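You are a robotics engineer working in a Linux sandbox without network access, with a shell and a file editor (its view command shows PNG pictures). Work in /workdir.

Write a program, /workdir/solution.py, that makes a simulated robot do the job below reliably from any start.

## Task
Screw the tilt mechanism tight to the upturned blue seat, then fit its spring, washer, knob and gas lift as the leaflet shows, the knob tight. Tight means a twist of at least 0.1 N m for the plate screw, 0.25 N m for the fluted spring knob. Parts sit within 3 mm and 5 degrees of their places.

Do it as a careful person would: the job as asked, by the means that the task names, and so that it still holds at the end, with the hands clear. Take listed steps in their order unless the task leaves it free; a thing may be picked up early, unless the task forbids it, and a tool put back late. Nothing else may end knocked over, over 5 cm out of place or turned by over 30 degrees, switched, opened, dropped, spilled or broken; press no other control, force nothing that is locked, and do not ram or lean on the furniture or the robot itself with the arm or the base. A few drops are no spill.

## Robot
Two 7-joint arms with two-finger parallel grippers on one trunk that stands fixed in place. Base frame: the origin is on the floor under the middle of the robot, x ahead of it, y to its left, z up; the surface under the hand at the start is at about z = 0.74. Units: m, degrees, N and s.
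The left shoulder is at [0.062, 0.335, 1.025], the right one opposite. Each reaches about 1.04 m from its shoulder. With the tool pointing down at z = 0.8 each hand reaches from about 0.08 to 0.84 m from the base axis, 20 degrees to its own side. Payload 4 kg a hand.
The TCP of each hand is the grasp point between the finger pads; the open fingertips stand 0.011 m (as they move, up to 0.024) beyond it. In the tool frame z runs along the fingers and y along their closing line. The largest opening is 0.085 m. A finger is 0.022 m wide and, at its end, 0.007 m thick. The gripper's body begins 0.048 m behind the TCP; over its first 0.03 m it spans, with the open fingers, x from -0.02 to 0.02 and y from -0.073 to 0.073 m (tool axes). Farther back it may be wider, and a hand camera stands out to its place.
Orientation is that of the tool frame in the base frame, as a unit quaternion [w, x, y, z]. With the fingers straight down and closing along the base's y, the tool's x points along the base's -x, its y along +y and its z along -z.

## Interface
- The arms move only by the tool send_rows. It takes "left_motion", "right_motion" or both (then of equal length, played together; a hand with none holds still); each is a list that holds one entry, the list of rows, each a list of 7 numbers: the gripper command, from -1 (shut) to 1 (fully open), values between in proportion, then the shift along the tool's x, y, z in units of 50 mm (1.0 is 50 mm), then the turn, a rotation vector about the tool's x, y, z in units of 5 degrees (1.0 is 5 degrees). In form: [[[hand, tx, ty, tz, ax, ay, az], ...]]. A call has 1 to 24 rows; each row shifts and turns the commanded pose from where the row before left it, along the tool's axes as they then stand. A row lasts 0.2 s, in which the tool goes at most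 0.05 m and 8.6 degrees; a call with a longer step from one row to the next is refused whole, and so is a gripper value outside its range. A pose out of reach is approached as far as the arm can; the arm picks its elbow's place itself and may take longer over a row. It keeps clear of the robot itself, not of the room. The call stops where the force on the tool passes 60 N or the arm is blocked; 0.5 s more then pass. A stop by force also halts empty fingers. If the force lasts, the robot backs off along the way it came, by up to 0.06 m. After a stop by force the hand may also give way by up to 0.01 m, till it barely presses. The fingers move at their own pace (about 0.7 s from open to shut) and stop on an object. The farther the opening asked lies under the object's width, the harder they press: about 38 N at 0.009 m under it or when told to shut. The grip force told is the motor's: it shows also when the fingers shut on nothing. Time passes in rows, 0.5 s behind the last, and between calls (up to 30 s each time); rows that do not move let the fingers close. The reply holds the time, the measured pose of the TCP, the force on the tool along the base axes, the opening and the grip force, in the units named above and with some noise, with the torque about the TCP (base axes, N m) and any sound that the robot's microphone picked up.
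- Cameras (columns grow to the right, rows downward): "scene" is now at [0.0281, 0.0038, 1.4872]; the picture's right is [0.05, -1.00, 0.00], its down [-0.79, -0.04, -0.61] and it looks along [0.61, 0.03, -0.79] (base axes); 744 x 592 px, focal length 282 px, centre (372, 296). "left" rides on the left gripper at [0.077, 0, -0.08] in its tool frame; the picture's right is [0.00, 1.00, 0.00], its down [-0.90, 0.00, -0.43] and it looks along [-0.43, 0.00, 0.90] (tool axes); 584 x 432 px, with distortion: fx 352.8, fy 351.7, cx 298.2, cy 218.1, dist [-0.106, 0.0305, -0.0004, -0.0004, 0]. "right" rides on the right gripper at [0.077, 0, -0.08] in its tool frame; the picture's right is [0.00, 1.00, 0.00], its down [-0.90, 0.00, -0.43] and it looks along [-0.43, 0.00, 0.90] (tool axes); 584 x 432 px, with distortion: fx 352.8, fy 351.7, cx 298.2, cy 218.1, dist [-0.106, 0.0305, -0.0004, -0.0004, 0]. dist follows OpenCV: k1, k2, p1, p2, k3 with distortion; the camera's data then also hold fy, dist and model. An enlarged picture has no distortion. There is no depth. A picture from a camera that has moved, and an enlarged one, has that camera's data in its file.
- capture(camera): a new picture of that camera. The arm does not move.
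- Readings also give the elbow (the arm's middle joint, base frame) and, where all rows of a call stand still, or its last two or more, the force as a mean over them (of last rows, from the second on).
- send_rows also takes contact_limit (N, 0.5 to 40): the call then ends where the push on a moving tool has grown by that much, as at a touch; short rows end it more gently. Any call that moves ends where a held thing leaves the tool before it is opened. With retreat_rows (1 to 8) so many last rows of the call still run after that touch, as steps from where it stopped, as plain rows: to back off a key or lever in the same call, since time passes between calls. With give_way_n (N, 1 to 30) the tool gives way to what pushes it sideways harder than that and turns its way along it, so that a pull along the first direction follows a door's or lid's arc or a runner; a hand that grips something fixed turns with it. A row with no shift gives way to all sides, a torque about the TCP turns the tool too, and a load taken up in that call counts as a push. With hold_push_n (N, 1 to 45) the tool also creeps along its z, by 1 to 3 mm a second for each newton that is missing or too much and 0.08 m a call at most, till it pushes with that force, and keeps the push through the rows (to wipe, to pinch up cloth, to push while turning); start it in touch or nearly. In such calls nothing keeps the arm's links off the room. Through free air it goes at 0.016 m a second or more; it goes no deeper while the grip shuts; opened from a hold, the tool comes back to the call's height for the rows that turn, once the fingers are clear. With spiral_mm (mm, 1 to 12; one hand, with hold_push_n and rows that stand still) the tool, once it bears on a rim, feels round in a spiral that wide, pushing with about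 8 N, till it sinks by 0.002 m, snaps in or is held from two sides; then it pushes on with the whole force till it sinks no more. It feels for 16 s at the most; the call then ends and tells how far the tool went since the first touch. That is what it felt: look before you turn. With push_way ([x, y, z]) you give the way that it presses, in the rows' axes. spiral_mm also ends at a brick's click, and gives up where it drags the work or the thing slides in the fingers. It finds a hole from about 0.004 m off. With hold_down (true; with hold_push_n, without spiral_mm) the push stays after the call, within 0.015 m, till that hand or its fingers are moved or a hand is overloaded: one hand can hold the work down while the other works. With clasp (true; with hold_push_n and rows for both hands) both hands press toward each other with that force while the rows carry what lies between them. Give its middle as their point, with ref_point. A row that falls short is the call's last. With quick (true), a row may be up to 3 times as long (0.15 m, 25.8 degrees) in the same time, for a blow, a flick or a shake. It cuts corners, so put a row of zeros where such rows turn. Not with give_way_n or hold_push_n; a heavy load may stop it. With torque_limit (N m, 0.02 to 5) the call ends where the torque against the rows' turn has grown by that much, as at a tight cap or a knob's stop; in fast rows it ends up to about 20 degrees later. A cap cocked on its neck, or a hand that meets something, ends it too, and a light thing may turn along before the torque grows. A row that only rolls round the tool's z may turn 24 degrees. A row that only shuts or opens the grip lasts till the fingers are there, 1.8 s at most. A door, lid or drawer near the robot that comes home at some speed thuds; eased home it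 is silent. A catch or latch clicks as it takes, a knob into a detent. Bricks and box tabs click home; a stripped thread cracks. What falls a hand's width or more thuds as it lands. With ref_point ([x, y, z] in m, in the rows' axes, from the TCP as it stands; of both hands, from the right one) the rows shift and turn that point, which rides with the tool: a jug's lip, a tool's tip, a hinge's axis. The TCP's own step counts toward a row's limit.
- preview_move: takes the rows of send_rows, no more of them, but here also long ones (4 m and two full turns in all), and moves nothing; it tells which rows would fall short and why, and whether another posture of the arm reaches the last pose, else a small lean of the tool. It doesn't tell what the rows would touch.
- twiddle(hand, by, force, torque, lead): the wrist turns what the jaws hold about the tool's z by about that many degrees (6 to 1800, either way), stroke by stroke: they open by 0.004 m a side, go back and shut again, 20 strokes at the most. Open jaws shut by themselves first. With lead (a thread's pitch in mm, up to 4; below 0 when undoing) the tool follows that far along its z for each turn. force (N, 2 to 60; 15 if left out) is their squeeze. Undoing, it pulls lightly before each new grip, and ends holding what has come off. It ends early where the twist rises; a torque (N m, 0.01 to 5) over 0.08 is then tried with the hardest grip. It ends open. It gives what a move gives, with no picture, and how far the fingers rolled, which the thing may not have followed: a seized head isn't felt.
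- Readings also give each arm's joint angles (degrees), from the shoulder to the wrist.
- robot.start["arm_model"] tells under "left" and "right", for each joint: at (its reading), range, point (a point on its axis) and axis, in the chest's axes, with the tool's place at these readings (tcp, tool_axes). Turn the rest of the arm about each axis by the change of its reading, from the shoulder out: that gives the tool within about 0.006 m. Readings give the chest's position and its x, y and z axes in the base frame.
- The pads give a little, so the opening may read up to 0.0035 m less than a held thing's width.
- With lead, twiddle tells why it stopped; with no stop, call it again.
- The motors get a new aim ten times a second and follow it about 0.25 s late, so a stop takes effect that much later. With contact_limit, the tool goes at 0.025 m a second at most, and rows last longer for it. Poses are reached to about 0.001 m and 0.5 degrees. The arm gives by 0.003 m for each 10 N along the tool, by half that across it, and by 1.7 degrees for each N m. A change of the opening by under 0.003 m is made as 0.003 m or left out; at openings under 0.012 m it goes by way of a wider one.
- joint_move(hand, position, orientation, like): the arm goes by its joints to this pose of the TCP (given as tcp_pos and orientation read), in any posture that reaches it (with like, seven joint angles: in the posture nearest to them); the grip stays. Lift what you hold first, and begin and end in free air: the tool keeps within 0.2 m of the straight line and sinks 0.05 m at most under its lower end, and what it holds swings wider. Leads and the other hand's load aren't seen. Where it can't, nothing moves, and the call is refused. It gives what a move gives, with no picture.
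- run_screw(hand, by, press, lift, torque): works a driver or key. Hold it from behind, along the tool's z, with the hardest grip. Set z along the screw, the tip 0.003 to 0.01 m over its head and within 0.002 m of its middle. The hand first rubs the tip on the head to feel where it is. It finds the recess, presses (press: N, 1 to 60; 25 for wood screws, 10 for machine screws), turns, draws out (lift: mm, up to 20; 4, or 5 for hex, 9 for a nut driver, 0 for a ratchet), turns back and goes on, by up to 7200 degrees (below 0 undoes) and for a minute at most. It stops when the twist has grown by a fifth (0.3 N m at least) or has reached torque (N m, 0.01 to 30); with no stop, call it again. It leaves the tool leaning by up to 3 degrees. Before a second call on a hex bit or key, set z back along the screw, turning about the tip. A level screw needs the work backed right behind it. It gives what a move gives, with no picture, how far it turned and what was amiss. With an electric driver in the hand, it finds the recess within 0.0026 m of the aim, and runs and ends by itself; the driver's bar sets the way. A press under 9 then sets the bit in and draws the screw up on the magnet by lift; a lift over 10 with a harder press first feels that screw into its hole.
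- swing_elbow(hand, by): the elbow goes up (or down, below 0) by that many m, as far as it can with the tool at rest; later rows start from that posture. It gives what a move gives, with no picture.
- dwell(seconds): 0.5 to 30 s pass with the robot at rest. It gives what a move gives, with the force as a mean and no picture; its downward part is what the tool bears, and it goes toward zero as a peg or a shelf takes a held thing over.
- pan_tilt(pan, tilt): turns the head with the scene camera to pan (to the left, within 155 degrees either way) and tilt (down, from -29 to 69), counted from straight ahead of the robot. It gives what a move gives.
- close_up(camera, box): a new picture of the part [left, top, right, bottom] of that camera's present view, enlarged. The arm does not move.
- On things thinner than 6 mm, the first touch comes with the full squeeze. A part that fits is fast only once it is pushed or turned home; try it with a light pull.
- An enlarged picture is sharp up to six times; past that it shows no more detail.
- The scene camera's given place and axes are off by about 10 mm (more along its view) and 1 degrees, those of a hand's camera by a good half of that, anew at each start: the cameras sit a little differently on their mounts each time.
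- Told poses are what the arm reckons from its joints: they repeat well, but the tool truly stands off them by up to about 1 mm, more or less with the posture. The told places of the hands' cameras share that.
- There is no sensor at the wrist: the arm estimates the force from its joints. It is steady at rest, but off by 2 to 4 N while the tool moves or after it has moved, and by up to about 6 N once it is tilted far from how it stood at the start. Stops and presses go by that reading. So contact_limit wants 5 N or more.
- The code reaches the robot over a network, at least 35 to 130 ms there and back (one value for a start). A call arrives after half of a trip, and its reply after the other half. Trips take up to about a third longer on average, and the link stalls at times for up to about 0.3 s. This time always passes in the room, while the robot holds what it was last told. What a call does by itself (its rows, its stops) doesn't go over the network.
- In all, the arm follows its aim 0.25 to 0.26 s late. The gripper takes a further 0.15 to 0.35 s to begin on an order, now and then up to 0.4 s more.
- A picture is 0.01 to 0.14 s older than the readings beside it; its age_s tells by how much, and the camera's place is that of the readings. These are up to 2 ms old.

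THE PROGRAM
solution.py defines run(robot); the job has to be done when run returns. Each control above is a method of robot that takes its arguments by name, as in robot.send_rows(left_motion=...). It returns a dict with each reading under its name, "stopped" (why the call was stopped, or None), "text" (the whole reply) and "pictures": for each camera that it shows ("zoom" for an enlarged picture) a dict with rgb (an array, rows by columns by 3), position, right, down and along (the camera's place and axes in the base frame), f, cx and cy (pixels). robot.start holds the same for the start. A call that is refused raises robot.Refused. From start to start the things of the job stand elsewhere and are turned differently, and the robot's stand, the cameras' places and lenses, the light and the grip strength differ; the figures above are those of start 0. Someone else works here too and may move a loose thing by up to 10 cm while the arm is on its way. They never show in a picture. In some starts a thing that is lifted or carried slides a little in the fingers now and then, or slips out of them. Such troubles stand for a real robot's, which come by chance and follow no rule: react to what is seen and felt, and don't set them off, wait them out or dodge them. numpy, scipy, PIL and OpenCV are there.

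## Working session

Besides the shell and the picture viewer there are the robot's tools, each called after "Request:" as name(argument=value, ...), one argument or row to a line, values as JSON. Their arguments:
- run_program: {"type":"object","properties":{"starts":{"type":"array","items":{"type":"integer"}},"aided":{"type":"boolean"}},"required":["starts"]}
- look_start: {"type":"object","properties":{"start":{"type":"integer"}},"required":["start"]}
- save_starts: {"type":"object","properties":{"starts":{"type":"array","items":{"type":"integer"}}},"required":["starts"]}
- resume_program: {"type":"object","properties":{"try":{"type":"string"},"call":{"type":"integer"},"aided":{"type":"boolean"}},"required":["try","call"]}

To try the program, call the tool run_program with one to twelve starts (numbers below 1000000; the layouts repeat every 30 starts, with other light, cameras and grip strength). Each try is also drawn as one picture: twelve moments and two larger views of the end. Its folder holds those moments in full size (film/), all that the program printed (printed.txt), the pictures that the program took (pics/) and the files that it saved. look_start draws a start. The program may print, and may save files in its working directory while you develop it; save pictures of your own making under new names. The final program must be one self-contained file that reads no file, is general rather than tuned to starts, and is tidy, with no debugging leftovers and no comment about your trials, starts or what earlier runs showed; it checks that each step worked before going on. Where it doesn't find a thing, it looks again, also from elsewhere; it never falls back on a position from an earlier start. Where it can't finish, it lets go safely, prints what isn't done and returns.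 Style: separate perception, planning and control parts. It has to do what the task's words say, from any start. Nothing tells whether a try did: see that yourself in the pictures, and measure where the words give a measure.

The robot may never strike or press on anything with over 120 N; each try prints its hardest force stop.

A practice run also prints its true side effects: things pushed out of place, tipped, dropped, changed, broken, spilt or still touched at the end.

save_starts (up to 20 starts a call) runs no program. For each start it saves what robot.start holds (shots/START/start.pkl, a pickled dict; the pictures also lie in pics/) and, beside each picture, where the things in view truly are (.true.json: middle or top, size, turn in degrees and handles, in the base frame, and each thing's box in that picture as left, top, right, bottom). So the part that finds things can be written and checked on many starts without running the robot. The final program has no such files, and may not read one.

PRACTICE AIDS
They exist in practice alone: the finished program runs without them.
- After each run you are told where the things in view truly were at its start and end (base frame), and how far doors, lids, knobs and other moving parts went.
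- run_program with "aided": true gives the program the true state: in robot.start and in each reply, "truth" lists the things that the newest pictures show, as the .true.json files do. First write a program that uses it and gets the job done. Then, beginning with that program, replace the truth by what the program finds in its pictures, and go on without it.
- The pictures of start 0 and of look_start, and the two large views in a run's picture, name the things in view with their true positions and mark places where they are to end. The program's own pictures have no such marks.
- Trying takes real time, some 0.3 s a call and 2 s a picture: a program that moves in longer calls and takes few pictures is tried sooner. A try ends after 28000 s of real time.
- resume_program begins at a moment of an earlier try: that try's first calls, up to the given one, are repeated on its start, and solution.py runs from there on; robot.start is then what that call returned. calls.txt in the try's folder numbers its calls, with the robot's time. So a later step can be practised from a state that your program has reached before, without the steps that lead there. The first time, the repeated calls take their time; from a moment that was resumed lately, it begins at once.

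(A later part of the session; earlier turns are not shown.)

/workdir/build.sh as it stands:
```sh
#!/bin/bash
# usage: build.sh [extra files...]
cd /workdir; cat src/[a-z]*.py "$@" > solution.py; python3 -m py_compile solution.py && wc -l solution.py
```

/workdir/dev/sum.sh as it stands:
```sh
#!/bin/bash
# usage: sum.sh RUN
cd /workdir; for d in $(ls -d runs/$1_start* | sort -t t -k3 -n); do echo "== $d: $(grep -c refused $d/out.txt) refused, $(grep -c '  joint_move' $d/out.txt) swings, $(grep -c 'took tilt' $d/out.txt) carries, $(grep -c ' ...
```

```bash
cd /workdir; cat src/b4_find.py
```

```text
# ---- Finding things: by colour first, then by their edges ----

def colour_score(views, kind, places, rotation):
    """How well the pictures' colours suit the thing with its origin at each of the places."""
    total = 0
    for points, feature, weight in kind.marks:
        spots = places[..., None, :] + points @ rotation.T
        value = seen = 0
        for view in views:
            uv = view.project(spots)
            inside = view.inside(uv)
            value = value + (sample(view.feature(feature, places.mean((0, 1))), uv) * inside).sum(-1)
            seen = seen + inside.sum(-1)
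        total = total + weight * value / np.maximum(seen, 0.7 * len(points) * (weight > 0) + 1e-6)
    return total


def likely_poses(views, kind, places, rotations, count=1, apart=3):
    """The best places of a grid by colour, each with its best rotation and its score."""
    scores = np.array([colour_score(views, kind, places, rotation) for rotation in rotations])
    best = scores.max(0)
    peaks = np.argwhere(best >= ndimage.maximum_filter(best, 2 * apart + 1))
    chosen = []
    for i, j in sorted(peaks.tolist(), key=lambda cell: -best[tuple(cell)]):
        if len(chosen) < count and all(max(abs(i - a), abs(j - b)) > apart for a, b in chosen):
            chosen.append((i, j))
    return [(Pose(places[i, j], rotations[scores[:, i, j].argmax()]), float(best[i, j]))
            for i, j in chosen]


def try_poses(views, outline, poses, offsets, cell):
    """Each pose at the one of the offsets where its outline meets most edges, best first."""
    totals = np.zeros((len(poses), len(offsets)))
    normals = np.array([heading(22.5 * k)[:2] for k in range(8)])
    for view in views:
        outlines = [placed(outline(pose.inverse()(view.eye)), pose) for pose in poses]
        anchor = view.middle_of(outlines[0][:, :3])
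        pitch = view.pixels(cell, anchor)
        shifts = np.round((view.project(anchor + offsets) - view.project(anchor)) / pitch).astype(int)
        traces = [trace(view, lines) for lines in outlines]
        cells = [np.round(uv.clip(-view.size, 2 * view.size) / pitch).astype(int) for uv, _, _ in traces]
        low = np.vstack(cells).min(0) + shifts.min(0)
        size = np.vstack(cells).max(0) + shifts.max(0) + 1 - low
        uv = (np.stack(np.indices(size), -1) + low) * pitch
        steps = [np.tanh(view.contrast(uv, normal, False, 0.45 * pitch) / 0.15) for normal in normals]
        merit = np.array([steps[k] - 0.5 * steps[k - 4] for k in range(8)])
        windows = np.lib.stride_tricks.sliding_window_view(merit, np.ptp(shifts, axis=0) + 1, (1, 2))
        for total, at, (_, normal, _) in zip(totals, cells, traces):
            ways = np.round(np.degrees(np.arctan2(normal[:, 1], normal[:, 0])) / 22.5).astype(int)
            scores = windows[(ways % 8, *(at + shifts.min(0) - low).T)].sum(0)
            total += scores[tuple((shifts - shifts.min(0)).T)] / np.sqrt(len(at))
    order = np.argsort(-totals.max(1))
    return [poses[k].shifted(offsets[totals[k].argmax()]) for k in order]


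def edge_merit(view, lines, width, full):
    """For each sample of outlines, how much better the edges run along it than across it."""
    uv, normal, _ = trace(view, lines)
    along, square = (np.tanh(view.contrast(uv, way, False, width) / full)
                     for way in (normal, normal[..., ::-1] * [1, -1]))
    return along - 0.5 * square


def try_shifts(views, outline, pose, offsets, cell):
    """The pose at the one of the offsets where its outline, in true perspective, meets most edges."""
    total = 0
    for view in views:
        lines = placed(outline(pose.inverse()(view.eye)), pose)
        width = 0.45 * view.pixels(cell, view.middle_of(lines[:, :3]))
        shifted = lines + np.pad(offsets, ((0, 0), (0, 6)))[:, None]
        total = total + edge_merit(view, shifted, width, 0.15).sum(1)
    return pose.shifted(offsets[total.argmax()])


def box_offsets(half, pitch):
    ticks = [np.arange(-round(h / pitch), round(h / pitch) + 1) * pitch for h in half]
    return np.array(list(itertools.product(*ticks)))


def fit_pose(views, outline, pose, spread, reaches, pivot=None):
    """Refines a pose within a spread (mm and degrees, about the pivot's axes) and reaches (mm)."""
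    pivot = pivot or pose
    inner = pivot.inverse() @ pose
    local = {view: placed(outline(pose.inverse()(view.eye)), inner) for view in views}
    spread = np.maximum(spread, 1e-3) * np.repeat([MM, np.radians(1)], 3)
    x, _ = fit_outline(views, lambda x, view: placed(local[view], pivot.nudged(x)),
                       np.zeros(6), spread, np.array(reaches) * MM, 0.15)
    return pivot.nudged(x) @ inner


def evidence(views, outline, pose, blur):
    """How much better the edges run along the outline than across it: mean and weighted sum."""
    merits = []
    for view in views:
        lines = placed(outline(pose.inverse()(view.eye)), pose)
        width = view.pixels(blur, view.middle_of(lines[:, :3]))
        merits.append(edge_merit(view, lines, width, 0.12)[view.shows(lines[:, :3])])
    merits = np.concatenate(merits)
    return merits.sum() / max(len(merits), 20), merits.sum() / np.sqrt(max(len(merits), 20))


def leaning(kind, middle, axis):
    """The pose of a round thing from its middle and its axis."""
    rotation = swing(UP, axis)
    return Pose(middle - rotation @ kind.middle, rotation)


def axes_at(tilts, step):
    """Directions at the given tilts from upright, about step degrees apart."""
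    counts = [max(round(360 * np.sin(np.radians(tilt)) / step), 1) for tilt in tilts]
    return [turn(UP, 360 * k / count) @ turn(Y, tilt) @ UP
            for tilt, count in zip(tilts, counts) for k in range(count)]


def above(kind, height):
    """The outline of a thing that stands in a holder of that height."""
    def outline(eye):
        whole = kind.outline(eye)
        return whole[whole[:, 2] > height]
    return outline


def find_level(views, kind, guess, half, yaw, outline=None, by_colour=True):
    """The pose of a thing that stands level near the guess, and its evidence."""
    outline, pose, cell = outline or kind.outline, guess, 2 * MM
    if by_colour and kind is not SEAT:
        rotations = [turn(UP, a) @ guess.R for a in np.linspace(-yaw, yaw, 2 * (yaw // 5) + 1)]
        pose = likely_poses(views, kind, grid(guess.p, half, half, 2 * cell), rotations)[0][0]
        half, yaw = 0.024, min(yaw, 8)
    step = np.degrees(1.5 * cell / norm(kind.skin[:, :2]).max())
    angles = np.linspace(-yaw, yaw, 2 * round(yaw / step) + 1)
    poses = [pose.turned(turn(UP, a), pose.p) for a in angles]
    pose = try_poses(views, outline, poses, box_offsets([half, half, 0], cell), cell)[0]
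    results = []
    for pose in (pose, try_shifts(views, outline, pose, box_offsets([0.036, 0.036, 0], cell), cell)):
        for reaches in ([4, 2.5], [1.5, 1]):
            pose = fit_pose(views, outline, pose, [5, 5, 1, 0, 0, min(yaw, 3)], reaches)
        pose = Pose(level(pose.p, guess.p[2]), turn(UP, pose.yaw))
        results.append((pose, evidence(views, outline, pose, 1.0 * MM)[0]))
    return max(results, key=lambda result: result[1])


def find_flat(views, guess, outline, finer=None):
    """The exact pose of the seat or the plate from close views, and its evidence."""
    pose = guess
    for half in (0.012, 0.003):
        poses = [pose.turned(turn(UP, a), pose.p) for a in np.linspace(-350, 350, 13) * half]
        pose = try_poses(views, outline, poses, box_offsets([half, half, 0], MM), MM)[0]
    for model, reaches in ((outline, [2, 1, 0.6]), (finer or outline, [0.6, 0.45, 0.35])):
        pose = fit_pose(views, model, pose, [3, 3, 0, 0, 0, 1], reaches)
    return (Pose(level(pose.p, guess.p[2]), turn(UP, pose.yaw)),
            evidence(views, outline, pose, 0.25 * MM)[0])


def find_near(views, outline, pose, half, cell):
    """The pose, shifted by up to half (mm along the base's axes) onto the edges, and its evidence."""
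    if not views:
        return pose, 0.0
    pose = try_shifts(views, outline, pose, box_offsets(np.array(half) * MM, cell * MM), cell * MM)
    pose = fit_pose(views, outline, pose, np.r_[np.minimum(half, 1.5), 0, 0, 0],
                    cell * np.array([1.6, 1, 0.6]), Pose(pose.p))
    return pose, evidence(views, outline, pose, 0.3 * cell * MM)[0]


def find_hole(views, mechanism, hole, empty=True):
    """The plate's pose near one of its holes; the height comes from the weave of the seat."""
    points = grid(mechanism(hole), 0.045, 0.045, 0.7 * MM).reshape(-1, 3)
    points = points[distance(moved(MECHANISM.shape, mechanism), points) > 0.008]
    for view in views:
        points = points[view.shows(points)]
    rises = np.arange(-30, 31) * 0.1 * MM
    if len(views) == 2 and len(points) > 300:
        a, b = (view.weave(points + rises[:, None, None] * UP) for view in views)
        match = (a * b).sum(1) / (norm(a) * norm(b) + 1e-9)
        mechanism = mechanism.shifted(rises[match.argmax()] * UP * (match.max() > 0.25))
    if not empty:
        views = [view.without(moved(drum(7.5, 3, 14), Pose(mechanism(hole)))) for view in views]
    return find_near(views, lambda eye: corner_edges(eye, hole, empty), mechanism, [8, 8, 0], 0.8)


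def find_weave(bare_views, bare_seat, views, mechanism):
    """The seat's pose under the mechanism, from how its weave lay round the near holes, or None."""
    pitch, reach, bores = 0.2 * MM, 100, []

    def overlap(a, b):
        middle = tuple(slice(n // 2 - reach, n // 2 + reach + 1) for n in a.shape)
        return signal.correlate(b, a, "same", "fft")[middle]

    for bare, view, hole in zip(bare_views, views, HOLES[2:]):
        patch = grid(hole, 0.045, 0.045, pitch)
        old = bare.weave(bare_seat(patch)).astype(float)
        new = view.without(grown(moved(MECHANISM.shape, mechanism), 2 * MM)).weave(mechanism(patch))
        power = overlap(old ** 2, 1.0 * (new != 0)) * overlap(1.0 * (old != 0), new ** 2)
        match = overlap(old, new) / np.sqrt(np.maximum(power, 0.1 * power.max() + 1e-9))
        if match.max() < 0.56:
            return None
        shift = pitch * (np.array(np.unravel_index(match.argmax(), match.shape)) - reach)
        bores.append(mechanism(hole + level(shift, 0)))
    axes = turn(UP, bearing(bores[0] - bores[1]) - bearing(HOLES[2] - HOLES[3]))
    return Pose(np.mean(bores, 0) - axes @ HOLES[2:].mean(0), axes)


def find_stud(views, mechanism):
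    return find_near(views, stud_edges, mechanism, [8, 8, 1.6], 0.8)


def find_socket(views, mechanism):
    return find_near(views, socket_edges, mechanism, [8, 8, 1.6], 0.8)


def settle(views, masks, kind, pose, spread, outline=None, pivot=None):
    """Fits a round thing, first to its silhouette: the pose, its evidence and how much is seen."""
    outline, step = outline or kind.outline, kind.spacing / MM
    for pictures, reaches in ((masks, [1.2, 0.7]), (masks, [0.45]), (views, [0.5, 0.4, 0.27])):
        pose = fit_pose(pictures, outline, pose, spread, step * np.array(reaches),
                        Pose(pose(kind.middle if pivot is None else pivot)))
    fine = evidence(views, outline, pose, 0.12 * kind.spacing)
    coarse = evidence(masks, outline, pose, 0.27 * kind.spacing)
    return pose, (fine[0] + coarse[0]) / 2, (fine[1] + coarse[1]) / 2


def at_tilt(kind, pose, tilt):
    """The pose of a round thing with the same middle and heading at another tilt."""
    return leaning(kind, pose(kind.middle), turn(UP, bearing(pose.axis)) @ turn(Y, tilt) @ UP)


def sunk(kind, pose, ground):
    """How far the thing reaches under the ground, its outermost millimetres not counted."""
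    points = pose(kind.skin)
    under = np.min([ground(points + offset) for offset in circle(1.5 * MM, 0, 4)], 0)
    return (under - points[:, 2]).max()


def credit(views, kind, pose, ground):
    """From 0 to 1, whether a thing that has a mask stands out of the ground and fills it."""
    if not kind.mask:
        return 1.0
    points = pose(np.linspace(0.08, 0.92, 11)[:, None] * kind.length * UP)
    points = points[points[:, 2] > ground(points)]
    values = [sample(view.feature(kind.mask, pose.p), view.project(points[view.shows(points)]))
              for view in views if len(points) and view.shows(points).any()]
    filled = sum(map(np.sum, values)) / max(sum(map(len, values)), 3 * len(views))
    return ramp(filled, 0.7, 0.95) * ramp(sunk(kind, pose, ground), 0.016, 0.011)


def distinct(poses, count, degrees):
    chosen = []
    for pose in poses:
        if len(chosen) < count and all(angle(pose.axis, other.axis) > degrees for other in chosen):
            chosen.append(pose)
    return chosen


def find_round(views, kind, middle, ground, holes=()):
    """The best pose of a round thing with its middle near a point, and its evidence.

    Poses that rest plainly on the ground, or in one of the rack's holes, count for more than
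    free ones, and those that reach under the ground for less.
    """
    masks = [view.of_feature(kind.mask, middle) for view in views] if kind.mask else views
    poses = [leaning(kind, middle, axis) for axis in axes_at(kind.tilts, 15)]
    cell, play = min(0.8 * kind.spacing, 2 * MM), 2 * kind.spacing / MM
    poses = try_poses(masks, kind.outline, poses, box_offsets([0.008, 0.008, 0.012], cell), cell)
    free = [settle(views, masks, kind, pose, [play] * 3 + [8] * 3) for pose in distinct(poses, 6, 14)]
    free.sort(key=lambda result: -result[2])
    results = [(pose, merit, amount * (1 - 0.3 * ramp(sunk(kind, pose, ground), 2 * MM, 8 * MM)))
               for pose, merit, amount in free]
    for rest in kind.rests:
        for pose in [pose for pose, _, _ in free if abs(pose.tilt - rest) < 25][:2]:
            pose = at_tilt(kind, pose, rest)
            pose = pose.shifted((np.median(ground(pose(kind.skin))) - pose(kind.skin)[:, 2].min()) * UP)
            pose, merit, amount = settle(views, masks, kind, pose, [play, play, 0.4, 0, 0, 8])
            results.append((pose, merit, amount * (1.08 if sunk(kind, pose, ground) < 2 * MM else 0.9)))
    for hole in holes:
        if norm((hole - middle)[:2]) < 0.015:
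            head = above(kind, 0.009)
            pose = try_poses(masks, head, [Pose(hole - 0.009 * UP)], box_offsets([3 * MM, 3 * MM, 0], cell), cell)[0]
            pose, merit, amount = settle(views, masks, kind, pose, [1.5, 1.5, 0.4, 2, 2, 0], head, 0.021 * UP)
            results.append((pose, merit, 1.05 * amount))
    shares = [credit(views, kind, pose, ground) for pose, _, _ in results]
    best = int(np.argmax([share * amount for share, (_, _, amount) in zip(shares, results)]))
    return results[best][0], shares[best] * results[best][1]


def find_held(view, kind, pose, pivot):
    """The pose of a held thing that may have slid or swung; its y is the jaws' closing line."""
    cell = min(0.8 * kind.spacing, 1.5 * MM)
    step = np.degrees(2 * cell / kind.length)
    poses = [pose.turned(turn(pose.R[:, 1], a * step) @ turn(pose.R[:, 0], b * step), pose(pivot))
             for a in range(-5, 6) for b in (range(-2, 3) if kind is SCREW else [0])]
    slide = unit(np.cross(pose.R[:, 1], pose(pivot) - view.eye))
    offsets = np.arange(-6, 7)[:, None] * cell * slide
    others = distinct(try_poses([view], kind.outline, poses, offsets, cell), 4, 0.9 * step)
    doubts = [0.0] + [0.06 + 0.004 * angle(other.axis, pose.axis) for other in others]
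    results = []
    for fitted, doubt in zip([pose, *others], doubts):
        for reaches in ([1.5, 1.0], [0.6, 0.4]):
            fitted = fit_pose([view], kind.outline, fitted, [0.18, 0.08, 0.18, 0.25, 0.4, 0],
                              cell / MM * np.array(reaches), fitted @ Pose(pivot))
        results.append((fitted, evidence([view], kind.outline, fitted, 0.2 * cell)[0] - doubt))
    return max(results, key=lambda result: result[1])
```

```bash
cd /workdir; ./build.sh dev/hook.py; rm -rf old/v044; cp -r src old/v044
```

```text
2752 solution.py
```

Request:
run_program(
  starts=[2,6,11,16,28,24,26,27,29,31,35,44],
  aided=true,
)

```text
start 2: the program ran to its end; ended at 1445 s after 1104 calls; force stops 0; side effects: none; picture: runs/044_start2/film.png
truly, at the start (base frame, m): blue task seat middle [0.648, 0.034, 0.767], turned -90.0 degrees; small tilt mechanism middle [0.612, 0.37, 0.798], turned -84.0 degrees; tilt spring middle [0.568, -0.231, 0.77], turned -90.0 degrees; spring washer middle [0.568, -0.351, 0.762], turned -90.0 degrees; short gas lift middle [0.761, 0.332, 0.871], turned -84.0 degrees; plate screw middle [0.615, -0.407, 0.744], turned 74.0 degrees; plate screw middle [0.462, -0.212, 0.744], turned 44.0 degrees; plate screw middle [0.503, -0.356, 0.761], turned 75.0 degrees; plate screw middle [0.661, -0.399, 0.744], turned 112.0 degrees; fluted spring knob middle [0.633, -0.291, 0.771], turned -90.0 degrees; electric cross screwdriver middle [0.756, -0.248, 0.899], turned -90.0 degrees; knob board middle [0.578, -0.291, 0.753], turned -90.0 degrees; way bar (green end pushed in: it drives in; red: o middle [0.752, -0.248, 0.848], slid to 0.005 (shut -0.005, open 0.005); cross screwdriver middle [0.757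, -0.334, 0.841], turned -90.0 degrees
truly, at the end (base frame, m): blue task seat middle [0.647, 0.034, 0.767], turned -90.0 degrees; small tilt mechanism middle [0.687, 0.033, 0.844], turned -90.0 degrees; tilt spring middle [0.647, -0.02, 0.844], turned -165.0 degrees; spring washer middle [0.646, -0.02, 0.868], turned -91.0 degrees; short gas lift middle [0.647, 0.065, 0.945], turned -130.0 degrees; plate screw middle [0.698, 0.12, 0.79], turned -85.0 degrees; plate screw middle [0.575, -0.055, 0.79], turned -5.0 degrees; plate screw middle [0.598, 0.12, 0.79], turned 94.0 degrees; fluted spring knob middle [0.647, -0.02, 0.894], turned -131.0 degrees
truly, parts that move: way bar (green end pushed in: it drives in; red: o slides from -5 (shut) to 5 (open) mm: 5 at the start, 5 to 5 on the way, 5 at the end; electric cross screwdriver shaft turns from 0 (shut) to 360 (open) degrees: -0.1 at the start, -7668.8 to -0.1 on the way, -7668.8 at the end
Mishap: the knob is not where it was.

start 6: the program ran to its end; ended at 1398 s after 1005 calls; force stops 0; side effects: none; picture: runs/044_start6/film.png
truly, at the start (base frame, m): blue task seat middle [0.648, 0.105, 0.767], turned -90.0 degrees; small tilt mechanism middle [0.608, 0.438, 0.798], turned -90.0 degrees; tilt spring middle [0.568, -0.16, 0.77], turned -90.0 degrees; spring washer middle [0.568, -0.28, 0.762], turned -90.0 degrees; short gas lift middle [0.753, 0.385, 0.871], turned -90.0 degrees; plate screw middle [0.467, -0.151, 0.744], turned 45.0 degrees; plate screw middle [0.467, -0.216, 0.748], turned 144.0 degrees; plate screw middle [0.69, -0.307, 0.744], turned 7.0 degrees; plate screw middle [0.652, -0.288, 0.753], turned 18.0 degrees; fluted spring knob middle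 [0.633, -0.22, 0.771], turned -90.0 degrees; electric cross screwdriver middle [0.756, -0.178, 0.899], turned -90.0 degrees; knob board middle [0.578, -0.22, 0.753], turned -90.0 degrees; way bar (green end pushed in: it drives in; red: o middle [0.752, -0.178, 0.848], slid to 0.005 (shut -0.005, open 0.005); cross screwdriver middle [0.757, -0.264, 0.841], turned -90.0 degrees
truly, at the end (base frame, m): blue task seat middle [0.648, 0.106, 0.767], turned -90.0 degrees; small tilt mechanism middle [0.686, 0.105, 0.844], turned -90.0 degrees; tilt spring middle [0.646, 0.052, 0.844], turned -90.0 degrees; spring washer middle [0.646, 0.053, 0.868], turned -89.0 degrees; short gas lift middle [0.646, 0.137, 0.945], turned -45.0 degrees; plate screw middle [0.719, 0.017, 0.79], turned -142.0 degrees; plate screw middle [0.575, 0.017, 0.79], turned 113.0 degrees; plate screw middle [0.598, 0.192, 0.79], turned 75.0 degrees; plate screw middle [0.698, 0.192, 0.79], turned 103.0 degrees; fluted spring knob middle [0.646, 0.053, 0.894], turned -38.0 degrees
truly, parts that move: way bar (green end pushed in: it drives in; red: o slides from -5 (shut) to 5 (open) mm: 5 at the start, 5 to 5 on the way, 5 at the end; electric cross screwdriver shaft turns from 0 (shut) to 360 (open) degrees: -0.1 at the start, -7901.9 to -0.1 on the way, -7901.9 at the end

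start 11: the program ran to its end; ended at 1679 s after 1214 calls; force stops 0; side effects: none; picture: runs/044_start11/film.png
truly, at the start (base frame, m): blue task seat middle [0.683, 0.14, 0.767], turned -90.0 degrees; small tilt mechanism middle [0.64, 0.477, 0.798], turned -88.0 degrees; tilt spring middle [0.599, -0.125, 0.77], turned -86.0 degrees; spring washer middle [0.607, -0.244, 0.762], turned -86.0 degrees; short gas lift middle [0.786, 0.43, 0.871], turned -88.0 degrees; plate screw middle [0.534, -0.123, 0.761], turned -86.0 degrees; plate screw middle [0.555, -0.304, 0.744], turned 43.0 degrees; plate screw middle [0.506, -0.285, 0.744], turned -141.0 degrees; plate screw middle [0.512, -0.237, 0.749], turned -131.0 degrees; fluted spring knob middle [0.668, -0.18, 0.771], turned -86.0 degrees; knob board middle [0.613, -0.184, 0.753], turned -86.0 degrees; electric cross screwdriver middle [0.79, -0.154, 0.899], turned -91.0 degrees
truly, at the end (base frame, m): blue task seat middle [0.683, 0.14, 0.767], turned -90.0 degrees; small tilt mechanism middle [0.723, 0.139, 0.844], turned -90.0 degrees; tilt spring middle [0.683, 0.086, 0.844], turned -87.0 degrees; spring washer middle [0.684, 0.087, 0.868], turned -82.0 degrees; short gas lift middle [0.683, 0.172, 0.945], turned -60.0 degrees; plate screw middle [0.612, 0.051, 0.79], turned -166.0 degrees; plate screw middle [0.633, 0.226, 0.79], turned 24.0 degrees; plate screw middle [0.756, 0.051, 0.79], turned 127.0 degrees; plate screw middle [0.733, 0.226, 0.79], turned -171.0 degrees; fluted spring knob middle [0.683, 0.087, 0.894], turned -97.0 degrees
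truly, parts that move: way bar (green end pushed in: it drives in; red: o slides from -5 (shut) to 5 (open) mm: 5 at the start, 5 to 5 on the way, 5 at the end; electric cross screwdriver shaft turns from 0 (shut) to 360 (open) degrees: -0.1 at the start, -7689.2 to -0.1 on the way, -7689.2 at the end

start 16: the program ran to its end; ended at 1645 s after 1158 calls; force stops 0; side effects: none; picture: runs/044_start16/film.png
truly, at the start (base frame, m): blue task seat middle [0.648, 0.105, 0.767], turned -90.0 degrees; small tilt mechanism middle [0.608, 0.438, 0.798], turned -90.0 degrees; tilt spring middle [0.568, -0.16, 0.77], turned -90.0 degrees; spring washer middle [0.568, -0.28, 0.762], turned -90.0 degrees; short gas lift middle [0.753, 0.385, 0.871], turned -90.0 degrees; plate screw middle [0.467, -0.191, 0.744], turned 155.0 degrees; plate screw middle [0.549, -0.215, 0.753], turned 138.0 degrees; plate screw middle [0.462, -0.233, 0.744], turned -67.0 degrees; plate screw middle [0.631, -0.334, 0.744], turned 30.0 degrees; fluted spring knob middle [0.633, -0.22, 0.771], turned -90.0 degrees; electric cross screwdriver middle [0.756, -0.178, 0.899], turned -90.0 degrees; knob board middle [0.578, -0.22, 0.753], turned -90.0 degrees; way bar (green end pushed in: it drives in; red: o middle [0.752, -0.178, 0.848], slid to 0.005 (shut -0.005, open 0.005); cross screwdriver middle [0.757, -0.264, 0.841], turned -90.0 degrees
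truly, at the end (base frame, m): blue task seat middle [0.648, 0.105, 0.767], turned -90.0 degrees; small tilt mechanism middle [0.688, 0.104, 0.844], turned -90.0 degrees; tilt spring middle [0.647, 0.051, 0.844], turned -90.0 degrees; spring washer middle [0.648, 0.052, 0.868], turned -90.0 degrees; short gas lift middle [0.647, 0.136, 0.945], turned -45.0 degrees; plate screw middle [0.598, 0.191, 0.79], turned -99.0 degrees; plate screw middle [0.576, 0.016, 0.79], turned 120.0 degrees; plate screw middle [0.698, 0.191, 0.79], turned -13.0 degrees; plate screw middle [0.72, 0.016, 0.79], turned -11.0 degrees; fluted spring knob middle [0.647, 0.051, 0.894], turned -24.0 degrees
truly, parts that move: way bar (green end pushed in: it drives in; red: o slides from -5 (shut) to 5 (open) mm: 5 at the start, 5 to 5 on the way, 5 at the end; electric cross screwdriver shaft turns from 0 (shut) to 360 (open) degrees: -0.1 at the start, -7745.4 to -0.1 on the way, -7745.4 at the end

start 28: the program ran to its end; ended at 1425 s after 1024 calls; force stops 0; side effects: none; picture: runs/044_start28/film.png
truly, at the start (base frame, m): blue task seat middle [0.648, 0.105, 0.767], turned -90.0 degrees; small tilt mechanism middle [0.608, 0.438, 0.798], turned -90.0 degrees; tilt spring middle [0.596, -0.367, 0.757], turned -175.0 degrees; spring washer middle [0.568, -0.28, 0.762], turned -90.0 degrees; short gas lift middle [0.753, 0.385, 0.871], turned -90.0 degrees; plate screw middle [0.481, -0.125, 0.752], turned -179.0 degrees; plate screw middle [0.521, -0.332, 0.752], turned -117.0 degrees; plate screw middle [0.529, -0.172, 0.753], turned -95.0 degrees; plate screw middle [0.55, -0.192, 0.753], turned -175.0 degrees; fluted spring knob middle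 [0.633, -0.22, 0.771], turned -90.0 degrees; knob board middle [0.578, -0.22, 0.753], turned -90.0 degrees; electric cross screwdriver middle [0.767, -0.164, 0.899], turned -98.0 degrees; cross screwdriver middle [0.756, -0.249, 0.841], turned -98.0 degrees; way bar (green end pushed in: it drives in; red: o middle [0.763, -0.163, 0.848], slid to 0.005 (shut -0.005, open 0.005)
truly, at the end (base frame, m): blue task seat middle [0.647, 0.105, 0.767], turned -90.0 degrees; small tilt mechanism middle [0.688, 0.104, 0.844], turned -90.0 degrees; tilt spring middle [0.647, 0.05, 0.844], turned 179.0 degrees; spring washer middle [0.648, 0.051, 0.868], turned 150.0 degrees; short gas lift middle [0.648, 0.136, 0.945], turned -45.0 degrees; plate screw middle [0.598, 0.191, 0.79], turned 134.0 degrees; plate screw middle [0.698, 0.191, 0.79], turned 38.0 degrees; plate screw middle [0.575, 0.016, 0.79], turned 166.0 degrees; fluted spring knob middle [0.647, 0.051, 0.894], turned -100.0 degrees
truly, parts that move: way bar (green end pushed in: it drives in; red: o slides from -5 (shut) to 5 (open) mm: 5 at the start, 5 to 5 on the way, 5 at the end; electric cross screwdriver shaft turns from 0 (shut) to 360 (open) degrees: -0.1 at the start, -7717.8 to -0.1 on the way, -7717.8 at the end
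Mishap: the screw is not where it was.

start 24: the program ran to its end; ended at 2923 s after 2400 calls; force stops 0; side effects: none; picture: runs/044_start24/film.png
truly, at the start (base frame, m): blue task seat middle [0.718, 0.105, 0.767], turned -90.0 degrees; small tilt mechanism middle [0.679, 0.438, 0.798], turned -90.0 degrees; tilt spring middle [0.638, -0.16, 0.77], turned -90.0 degrees; spring washer middle [0.638, -0.28, 0.762], turned -90.0 degrees; short gas lift middle [0.824, 0.385, 0.871], turned -90.0 degrees; plate screw middle [0.617, -0.344, 0.744], turned -37.0 degrees; plate screw middle [0.553, -0.254, 0.753], turned -141.0 degrees; plate screw middle [0.538, -0.283, 0.744], turned -178.0 degrees; plate screw middle [0.726, -0.282, 0.753], turned 65.0 degrees; fluted spring knob middle [0.703, -0.22, 0.771], turned -90.0 degrees; knob board middle [0.648, -0.22, 0.753], turned -90.0 degrees; electric cross screwdriver middle [0.827, -0.178, 0.899], turned -90.0 degrees
truly, at the end (base frame, m): blue task seat middle [0.719, 0.105, 0.767], turned -90.0 degrees; small tilt mechanism middle [0.758, 0.104, 0.844], turned -90.0 degrees; tilt spring middle [0.717, 0.052, 0.844], turned -115.0 degrees; spring washer middle [0.638, -0.281, 0.762], turned -90.0 degrees; short gas lift middle [0.824, 0.385, 0.871], turned -90.0 degrees; plate screw middle [0.769, 0.191, 0.79], turned 96.0 degrees; plate screw middle [0.669, 0.191, 0.79], turned 130.0 degrees; fluted spring knob middle [0.703, -0.22, 0.771], turned -90.0 degrees; way bar (green end pushed in: it drives in; red: o middle [0.74, 0.093, 0.851], slid to 0.005 (shut -0.005, open 0.005); electric cross screwdriver shaft middle [0.693, 0.116, 0.86], turned to -7647.3 degrees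 (shut 0.0, open 360.0); electric cross screwdriver middle [0.783, 0.071, 0.834], turned -115.0 degrees; seat leaflet middle [1.024, 0.105, 0.873], turned -90.0 degrees; tool block middle [0.828, -0.22, 0.775], turned -90.0 degrees; knob board middle [0.647, -0.221, 0.753], turned -90.0 degrees; cross screwdriver middle [0.828, -0.263, 0.841], turned -90.0 degrees; mechanism board middle [0.709, 0.44, 0.764], turned -90.0 degrees
truly, parts that move: way bar (green end pushed in: it drives in; red: o slides from -5 (shut) to 5 (open) mm: 5 at the start, 5 to 5 on the way, 5 at the end; electric cross screwdriver shaft turns from 0 (shut) to 360 (open) degrees: -0.1 at the start, -7647.4 to -0.1 on the way, -7647.3 at the end
Mishap: the screw does not come to lie well.
Mishap: the screw does not come to lie well.
Mishap: the screw does not come to lie well.
Mishap: the screw does not come to lie well.
Mishap: the right arm was stopped: stopped in row 5 (right hand): the held thing left the tool; the commanded pose is now the measured one.
Mishap: the left arm finds no way.
Mishap: the left arm finds no way.
Mishap: the left arm finds no way.
Mishap: the left arm finds no way.

start 26: the program ran to its end; ended at 2054 s after 1492 calls; force stops 0; side effects: none; picture: runs/044_start26/film.png
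truly, at the start (base frame, m): blue task seat middle [0.683, -0.072, 0.767], turned -90.0 degrees; small tilt mechanism middle [0.639, 0.266, 0.798], turned -92.0 degrees; tilt spring middle [0.601, -0.329, 0.77], turned -88.0 degrees; spring washer middle [0.606, -0.449, 0.762], turned -88.0 degrees; short gas lift middle [0.782, 0.207, 0.871], turned -92.0 degrees; plate screw middle [0.501, -0.311, 0.744], turned -163.0 degrees; plate screw middle [0.66, -0.48, 0.753], turned -108.0 degrees; plate screw middle [0.54, -0.414, 0.761], turned -88.0 degrees; plate screw middle [0.51, -0.503, 0.744], turned -132.0 degrees; fluted spring knob middle [0.669, -0.387, 0.771], turned -88.0 degrees; knob board middle [0.614, -0.389, 0.753], turned -88.0 degrees; electric cross screwdriver middle [0.792, -0.354, 0.899], turned -90.0 degrees; cross screwdriver middle [0.793, -0.44, 0.841], turned -90.0 degrees; way bar (green end pushed in: it drives in; red: o middle [0.787, -0.354, 0.848], slid to 0.005 (shut -0.005, open 0.005); mechanism board middle [0.669, 0.267, 0.764], turned -92.0 degrees; electric cross screwdriver shaft middle [0.792, -0.354, 0.795], turned to -0.1 degrees (shut 0.0, open 360.0)
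truly, at the end (base frame, m): blue task seat middle [0.68, -0.069, 0.767], turned -89.0 degrees; small tilt mechanism middle [0.72, -0.07, 0.844], turned -89.0 degrees; tilt spring middle [0.681, -0.123, 0.844], turned -88.0 degrees; spring washer middle [0.681, -0.123, 0.868], turned -50.0 degrees; short gas lift middle [0.65, 0.097, 0.823], turned -147.0 degrees; plate screw middle [0.629, 0.016, 0.79], turned 72.0 degrees; plate screw middle [0.609, -0.159, 0.79], turned -164.0 degrees; fluted spring knob middle [0.68, -0.123, 0.894], turned -99.0 degrees
truly, parts that move: way bar (green end pushed in: it drives in; red: o slides from -5 (shut) to 5 (open) mm: 5 at the start, 5 to 5 on the way, 5 at the end; electric cross screwdriver shaft turns from 0 (shut) to 360 (open) degrees: -0.1 at the start, -7704.4 to -0.1 on the way, -7704.4 at the end
Mishap: the left arm fell short by 4 mm.
Mishap: the left arm fell short by 8 mm.
Mishap: the left arm fell short by 3 mm.
Mishap: the gas lift has not gone home.
Mishap: the gas lift was not found.
Gave up: the gas lift was not found. Not done: fitting the gas lift.

start 27: the program ran to its end; ended at 7406 s after 5578 calls; force stops 0; side effects: none; picture: runs/044_start27/film.png
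truly, at the start (base frame, m): blue task seat middle [0.648, -0.037, 0.767], turned -90.0 degrees; small tilt mechanism middle [0.608, 0.296, 0.798], turned -90.0 degrees; tilt spring middle [0.568, -0.301, 0.77], turned -90.0 degrees; spring washer middle [0.568, -0.421, 0.762], turned -90.0 degrees; short gas lift middle [0.753, 0.243, 0.871], turned -90.0 degrees; plate screw middle [0.482, -0.477, 0.744], turned -90.0 degrees; plate screw middle [0.537, -0.467, 0.749], turned -125.0 degrees; plate screw middle [0.503, -0.383, 0.761], turned -90.0 degrees; plate screw middle [0.479, -0.257, 0.749], turned 93.0 degrees; fluted spring knob middle [0.633, -0.361, 0.771], turned -90.0 degrees; knob board middle [0.578, -0.361, 0.753], turned -90.0 degrees; electric cross screwdriver middle [0.756, -0.319, 0.899], turned -90.0 degrees; cross screwdriver middle [0.757, -0.405, 0.841], turned -90.0 degrees; way bar (green end pushed in: it drives in; red: o middle [0.752, -0.319, 0.848], slid to 0.005 (shut -0.005, open 0.005); electric cross screwdriver shaft middle [0.757, -0.319, 0.795], turned to -0.1 degrees (shut 0.0, open 360.0)
truly, at the end (base frame, m): blue task seat middle [0.648, -0.037, 0.767], turned -90.0 degrees; small tilt mechanism middle [0.688, -0.038, 0.844], turned -90.0 degrees; tilt spring middle [0.648, -0.091, 0.844], turned -89.0 degrees; spring washer middle [0.647, -0.091, 0.868], turned -141.0 degrees; short gas lift middle [0.648, -0.006, 0.945], turned -135.0 degrees; plate screw middle [0.698, 0.05, 0.79], turned 99.0 degrees; plate screw middle [0.598, 0.05, 0.79], turned -173.0 degrees; plate screw middle [0.576, -0.125, 0.79], turned 27.0 degrees; fluted spring knob middle [0.648, -0.091, 0.894], turned -106.0 degrees; knob board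 middle [0.577, -0.363, 0.753], turned -89.0 degrees
truly, parts that move: way bar (green end pushed in: it drives in; red: o slides from -5 (shut) to 5 (open) mm: 5 at the start, 5 to 5 on the way, 5 at the end; electric cross screwdriver shaft turns from 0 (shut) to 360 (open) degrees: -0.1 at the start, -7776.4 to -0.1 on the way, -7776.4 at the end
Mishap: the screw was missed.
Mishap: the right arm was stopped: stopped (right hand): the held thing left the tool; the commanded pose is now the measured one.
Mishap: something is in the way of the fingers at the screw.
Mishap: no way was found to take the screw.
Mishap: no screw was found.
Mishap: no screw was found.
Mishap: no screw was found.
Mishap: something is in the way of the fingers at the screw.

start 29: the program ran to its end; ended at 2140 s after 1724 calls; force stops 0; side effects: none; picture: runs/044_start29/film.png
truly, at the start (base frame, m): blue task seat middle [0.648, 0.105, 0.767], turned -90.0 degrees; small tilt mechanism middle [0.608, 0.438, 0.798], turned -90.0 degrees; tilt spring middle [0.565, -0.154, 0.77], turned -88.0 degrees; spring washer middle [0.569, -0.273, 0.762], turned -88.0 degrees; short gas lift middle [0.753, 0.385, 0.871], turned -90.0 degrees; plate screw middle [0.472, -0.282, 0.749], turned -159.0 degrees; plate screw middle [0.472, -0.173, 0.75], turned -156.0 degrees; plate screw middle [0.631, -0.296, 0.753], turned -49.0 degrees; plate screw middle [0.456, -0.228, 0.744], turned 12.0 degrees; fluted spring knob middle [0.632, -0.212, 0.771], turned -88.0 degrees; knob board middle [0.577, -0.213, 0.753], turned -88.0 degrees; electric cross screwdriver middle [0.756, -0.178, 0.899], turned -90.0 degrees; cross screwdriver middle [0.757, -0.264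, 0.841], turned -90.0 degrees; way bar (green end pushed in: it drives in; red: o middle [0.752, -0.178, 0.848], slid to 0.005 (shut -0.005, open 0.005)
truly, at the end (base frame, m): blue task seat middle [0.648, 0.104, 0.767], turned -90.0 degrees; small tilt mechanism middle [0.688, 0.103, 0.844], turned -90.0 degrees; tilt spring middle [0.565, -0.154, 0.77], turned -88.0 degrees; spring washer middle [0.569, -0.273, 0.762], turned -88.0 degrees; short gas lift middle [0.753, 0.385, 0.871], turned -90.0 degrees; plate screw middle [0.721, 0.016, 0.795], turned -136.0 degrees; fluted spring knob middle [0.632, -0.212, 0.771], turned -88.0 degrees
truly, parts that move: way bar (green end pushed in: it drives in; red: o slides from -5 (shut) to 5 (open) mm: 5 at the start, 5 to 5 on the way, 5 at the end; electric cross screwdriver shaft turns from 0 (shut) to 360 (open) degrees: -0.1 at the start, -166604 to -0.1 on the way, -166604 at the end
Mishap: the driver does not tighten the screw.
Mishap: the driver does not tighten the screw.
Mishap: the driver does not tighten the screw.
Gave up: the driver does not tighten the screw. Not done: screwing the mechanism tight; fitting the spring; fitting the washer; fitting the knob; tightening the knob; fitting the gas lift.

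start 31: the program ran to its end; ended at 1902 s after 1339 calls; force stops 0; side effects: none; picture: runs/044_start31/film.png
truly, at the start (base frame, m): blue task seat middle [0.648, -0.037, 0.767], turned -90.0 degrees; small tilt mechanism middle [0.608, 0.296, 0.798], turned -90.0 degrees; tilt spring middle [0.568, -0.301, 0.77], turned -90.0 degrees; spring washer middle [0.568, -0.421, 0.762], turned -90.0 degrees; short gas lift middle [0.753, 0.243, 0.871], turned -90.0 degrees; plate screw middle [0.513, -0.459, 0.753], turned -129.0 degrees; plate screw middle [0.597, -0.467, 0.749], turned -122.0 degrees; plate screw middle [0.466, -0.465, 0.744], turned -152.0 degrees; plate screw middle [0.528, -0.325, 0.753], turned -64.0 degrees; fluted spring knob middle [0.633, -0.361, 0.771], turned -90.0 degrees; electric cross screwdriver middle [0.756, -0.319, 0.899], turned -90.0 degrees; knob board middle [0.578, -0.361, 0.753], turned -90.0 degrees; cross screwdriver middle [0.757, -0.405, 0.841], turned -90.0 degrees; way bar (green end pushed in: it drives in; red: o middle [0.752, -0.319, 0.848], slid to 0.005 (shut -0.005, open 0.005)
truly, at the end (base frame, m): blue task seat middle [0.648, -0.037, 0.767], turned -90.0 degrees; small tilt mechanism middle [0.688, -0.038, 0.844], turned -90.0 degrees; tilt spring middle [0.647, -0.091, 0.844], turned -90.0 degrees; spring washer middle [0.648, -0.09, 0.868], turned -97.0 degrees; short gas lift middle [0.648, -0.005, 0.945], turned -135.0 degrees; plate screw middle [0.576, -0.125, 0.79], turned -151.0 degrees; plate screw middle [0.698, 0.05, 0.79], turned 132.0 degrees; plate screw middle [0.598, 0.05, 0.79], turned 168.0 degrees; fluted spring knob middle [0.647, -0.091, 0.894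], turned -104.0 degrees; knob board middle [0.578, -0.361, 0.753], turned -90.0 degrees
truly, parts that move: way bar (green end pushed in: it drives in; red: o slides from -5 (shut) to 5 (open) mm: 5 at the start, 5 to 5 on the way, 5 at the end; electric cross screwdriver shaft turns from 0 (shut) to 360 (open) degrees: -0.1 at the start, -14418.4 to -0.1 on the way, -14418.4 at the end
Mishap: the screw was missed.

start 35: the program ran to its end; ended at 1548 s after 1105 calls; force stops 0; side effects: none; picture: runs/044_start35/film.png
truly, at the start (base frame, m): blue task seat middle [0.648, 0.105, 0.767], turned -90.0 degrees; small tilt mechanism middle [0.608, 0.438, 0.798], turned -90.0 degrees; tilt spring middle [0.568, -0.16, 0.77], turned -90.0 degrees; spring washer middle [0.568, -0.28, 0.762], turned -90.0 degrees; short gas lift middle [0.753, 0.385, 0.871], turned -90.0 degrees; plate screw middle [0.525, -0.227, 0.753], turned -172.0 degrees; plate screw middle [0.506, -0.328, 0.749], turned -77.0 degrees; plate screw middle [0.531, -0.19, 0.753], turned 91.0 degrees; plate screw middle [0.606, -0.313, 0.753], turned -139.0 degrees; fluted spring knob middle [0.633, -0.22, 0.771], turned -90.0 degrees; electric cross screwdriver middle [0.756, -0.178, 0.899], turned -90.0 degrees; knob board middle [0.578, -0.22, 0.753], turned -90.0 degrees; way bar (green end pushed in: it drives in; red: o middle [0.752, -0.178, 0.848], slid to 0.005 (shut -0.005, open 0.005); cross screwdriver middle [0.757, -0.264, 0.841], turned -90.0 degrees; electric cross screwdriver shaft middle [0.757, -0.178, 0.795], turned to -0.1 degrees (shut 0.0, open 360.0)
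truly, at the end (base frame, m): blue task seat middle [0.648, 0.105, 0.767], turned -90.0 degrees; small tilt mechanism middle [0.688, 0.104, 0.844], turned -90.0 degrees; tilt spring middle [0.648, 0.051, 0.844], turned -90.0 degrees; spring washer middle [0.647, 0.051, 0.868], turned -88.0 degrees; short gas lift middle [0.647, 0.136, 0.945], turned -44.0 degrees; plate screw middle [0.598, 0.191, 0.79], turned 142.0 degrees; plate screw middle [0.698, 0.191, 0.79], turned -137.0 degrees; plate screw middle [0.72, 0.016, 0.79], turned 161.0 degrees; plate screw middle [0.576, 0.016, 0.79], turned 102.0 degrees; fluted spring knob middle [0.648, 0.051, 0.894], turned -102.0 degrees
truly, parts that move: way bar (green end pushed in: it drives in; red: o slides from -5 (shut) to 5 (open) mm: 5 at the start, 5 to 5 on the way, 5 at the end; electric cross screwdriver shaft turns from 0 (shut) to 360 (open) degrees: -0.1 at the start, -7656.3 to -0.1 on the way, -7656.3 at the end

start 44: the program ran to its end; ended at 1664 s after 1238 calls; force stops 0; side effects: none; picture: runs/044_start44/film.png
truly, at the start (base frame, m): blue task seat middle [0.683, 0.069, 0.767], turned -90.0 degrees; small tilt mechanism middle [0.643, 0.402, 0.798], turned -90.0 degrees; tilt spring middle [0.603, -0.195, 0.77], turned -90.0 degrees; spring washer middle [0.603, -0.315, 0.762], turned -90.0 degrees; short gas lift middle [0.788, 0.349, 0.871], turned -90.0 degrees; plate screw middle [0.58, -0.248, 0.753], turned -25.0 degrees; plate screw middle [0.5, -0.234, 0.744], turned 162.0 degrees; plate screw middle [0.699, -0.369, 0.744], turned -92.0 degrees; plate screw middle [0.559, -0.369, 0.744], turned -31.0 degrees; fluted spring knob middle [0.668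, -0.255, 0.771], turned -90.0 degrees; knob board middle [0.613, -0.255, 0.753], turned -90.0 degrees; electric cross screwdriver middle [0.804, -0.203, 0.899], turned -91.0 degrees; cross screwdriver middle [0.803, -0.289, 0.841], turned -91.0 degrees; way bar (green end pushed in: it drives in; red: o middle [0.799, -0.203, 0.848], slid to 0.005 (shut -0.005, open 0.005); electric cross screwdriver shaft middle [0.804, -0.203, 0.795], turned to -0.1 degrees (shut 0.0, open 360.0); tool block middle [0.804, -0.245, 0.775], turned -91.0 degrees
truly, at the end (base frame, m): blue task seat middle [0.683, 0.068, 0.767], turned -90.0 degrees; small tilt mechanism middle [0.723, 0.069, 0.844], turned -90.0 degrees; tilt spring middle [0.682, 0.016, 0.844], turned -16.0 degrees; spring washer middle [0.683, 0.015, 0.868], turned -76.0 degrees; short gas lift middle [0.683, 0.101, 0.945], turned -120.0 degrees; plate screw middle [0.611, -0.02, 0.79], turned -146.0 degrees; plate screw middle [0.755, -0.02, 0.79], turned -117.0 degrees; plate screw middle [0.633, 0.155, 0.79], turned 144.0 degrees; plate screw middle [0.733, 0.155, 0.79], turned -171.0 degrees; fluted spring knob middle [0.683, 0.016, 0.894], turned -54.0 degrees
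truly, parts that move: way bar (green end pushed in: it drives in; red: o slides from -5 (shut) to 5 (open) mm: 5 at the start, 5 to 5 on the way, 5 at the end; electric cross screwdriver shaft turns from 0 (shut) to 360 (open) degrees: -0.1 at the start, -7723 to -0.1 on the way, -7723 at the end
Mishap: the screw does not stand in its hole.
```

```bash
cd /workdir; dev/sum.sh 044 3
```

```text
== runs/044_start2: 0 refused, 13 swings, 1 carries, 9 false looks, drives TTTT, taps T2 T1 T1 T1 T2 T2 T1 T2 T2 
496   reseat (upright) rise 0.0
742 ## Mishap: the knob is not where it was. t=894
1100 ## Done: fitting the gas lift. t=1436
== runs/044_start6: 4 refused, 17 swings, 1 carries, 12 false looks, drives TTTT, taps T1 T1 T1 T1 T4 T2 T2 T1 T2 
1001 ## Done: fitting the gas lift. t=1389
== runs/044_start11: 4 refused, 29 swings, 3 carries, 8 false looks, drives TTTT, taps T1 T1 T1 T1 T2 T2 T2 T2 T2 
1211 ## Done: fitting the gas lift. t=1671
== runs/044_start16: 8 refused, 33 swings, 4 carries, 10 false looks, drives TTTT, taps T1 T1 T1 T1 T2 T2 T1 T2 T2 
1154 ## Done: fitting the gas lift. t=1635
== runs/044_start24: 1 refused, 17 swings, 7 carries, 14 false looks, drives TTTT, taps T1 T1 T1 T1 F2 T2 
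932 ## Mishap: the screw does not come to lie well. t=1124
1200 ## Mishap: the screw does not come to lie well. t=1445
1494 ## Mishap: the screw does not come to lie well. t=1802
2400 ## Mishap: the left arm finds no way. t=2922
== runs/044_start26: 4 refused, 34 swings, 7 carries, 6 false looks, drives TTTT, taps T1 T1 T1 T1 T2 T2 T2 T2 T1 
884   reseat (upright) rise 0.0
1306 ## Mishap: the left arm fell short by 4 mm. t=1815
1325 ## Mishap: the left arm fell short by 8 mm. t=1842
1489 ## Gave up: the gas lift was not found. Not done: fitting the gas lift. t=2044
== runs/044_start27: 4 refused, 94 swings, 2 carries, 667 false looks, drives TTTT, taps T1 T1 T1 T1 T2 F2 T4 T2 T2 F1 T5 
484   reseat (upright) rise 0.0
511 ## Mishap: the screw was missed. t=596
667    joint_move stopped (right hand): the held thing left the tool; the commanded pose is now the measured one ['heard: thud']
5574 ## Done: fitting the gas lift. t=7395
== runs/044_start28: 7 refused, 11 swings, 1 carries, 10 false looks, drives TTTT, taps T1 T1 T1 T1 T1 T2 F1 T1 T1 T2 
243 ## Mishap: the screw is not where it was. t=275
1020 ## Done: fitting the gas lift. t=1415
== runs/044_start29: 41 refused, 101 swings, 8 carries, 5 false looks, drives TFFFFFFFFFFFFFFFFFFFFFFFFFFF, taps T1 T1 T1 T1 T1 
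1151 ## Mishap: the driver does not tighten the screw. t=1384
1377 ## Mishap: the driver does not tighten the screw. t=1666
1706 ## Mishap: the driver does not tighten the screw. t=2105
1718   insert True taps 1  -8.3 foot-mouth [0.2 -1.2 -66.3]
== runs/044_start31: 4 refused, 19 swings, 6 carries, 1 false looks, drives FTTTT, taps T1 T1 T1 T1 T2 T2 F1 T5 T2 T1 
584 ## Mishap: the screw was missed. t=770
1335 ## Done: fitting the gas lift. t=1891
== runs/044_start35: 5 refused, 27 swings, 4 carries, 0 false looks, drives TTTT, taps T1 T1 T1 T1 T2 T2 T2 T2 T2 
1102   joint_move left [-27  15  -6  78  -2  77  22]
== runs/044_start44: 0 refused, 12 swings, 3 carries, 9 false looks, drives TTTT, taps T1 T1 F1 T1 F1 T1 T1 T2 T2 T2 T2 T2 
448 ## Mishap: the screw does not stand in its hole. t=529
517   reseat (upright) rise 0.0
1233 ## Done: fitting the gas lift. t=1653
```

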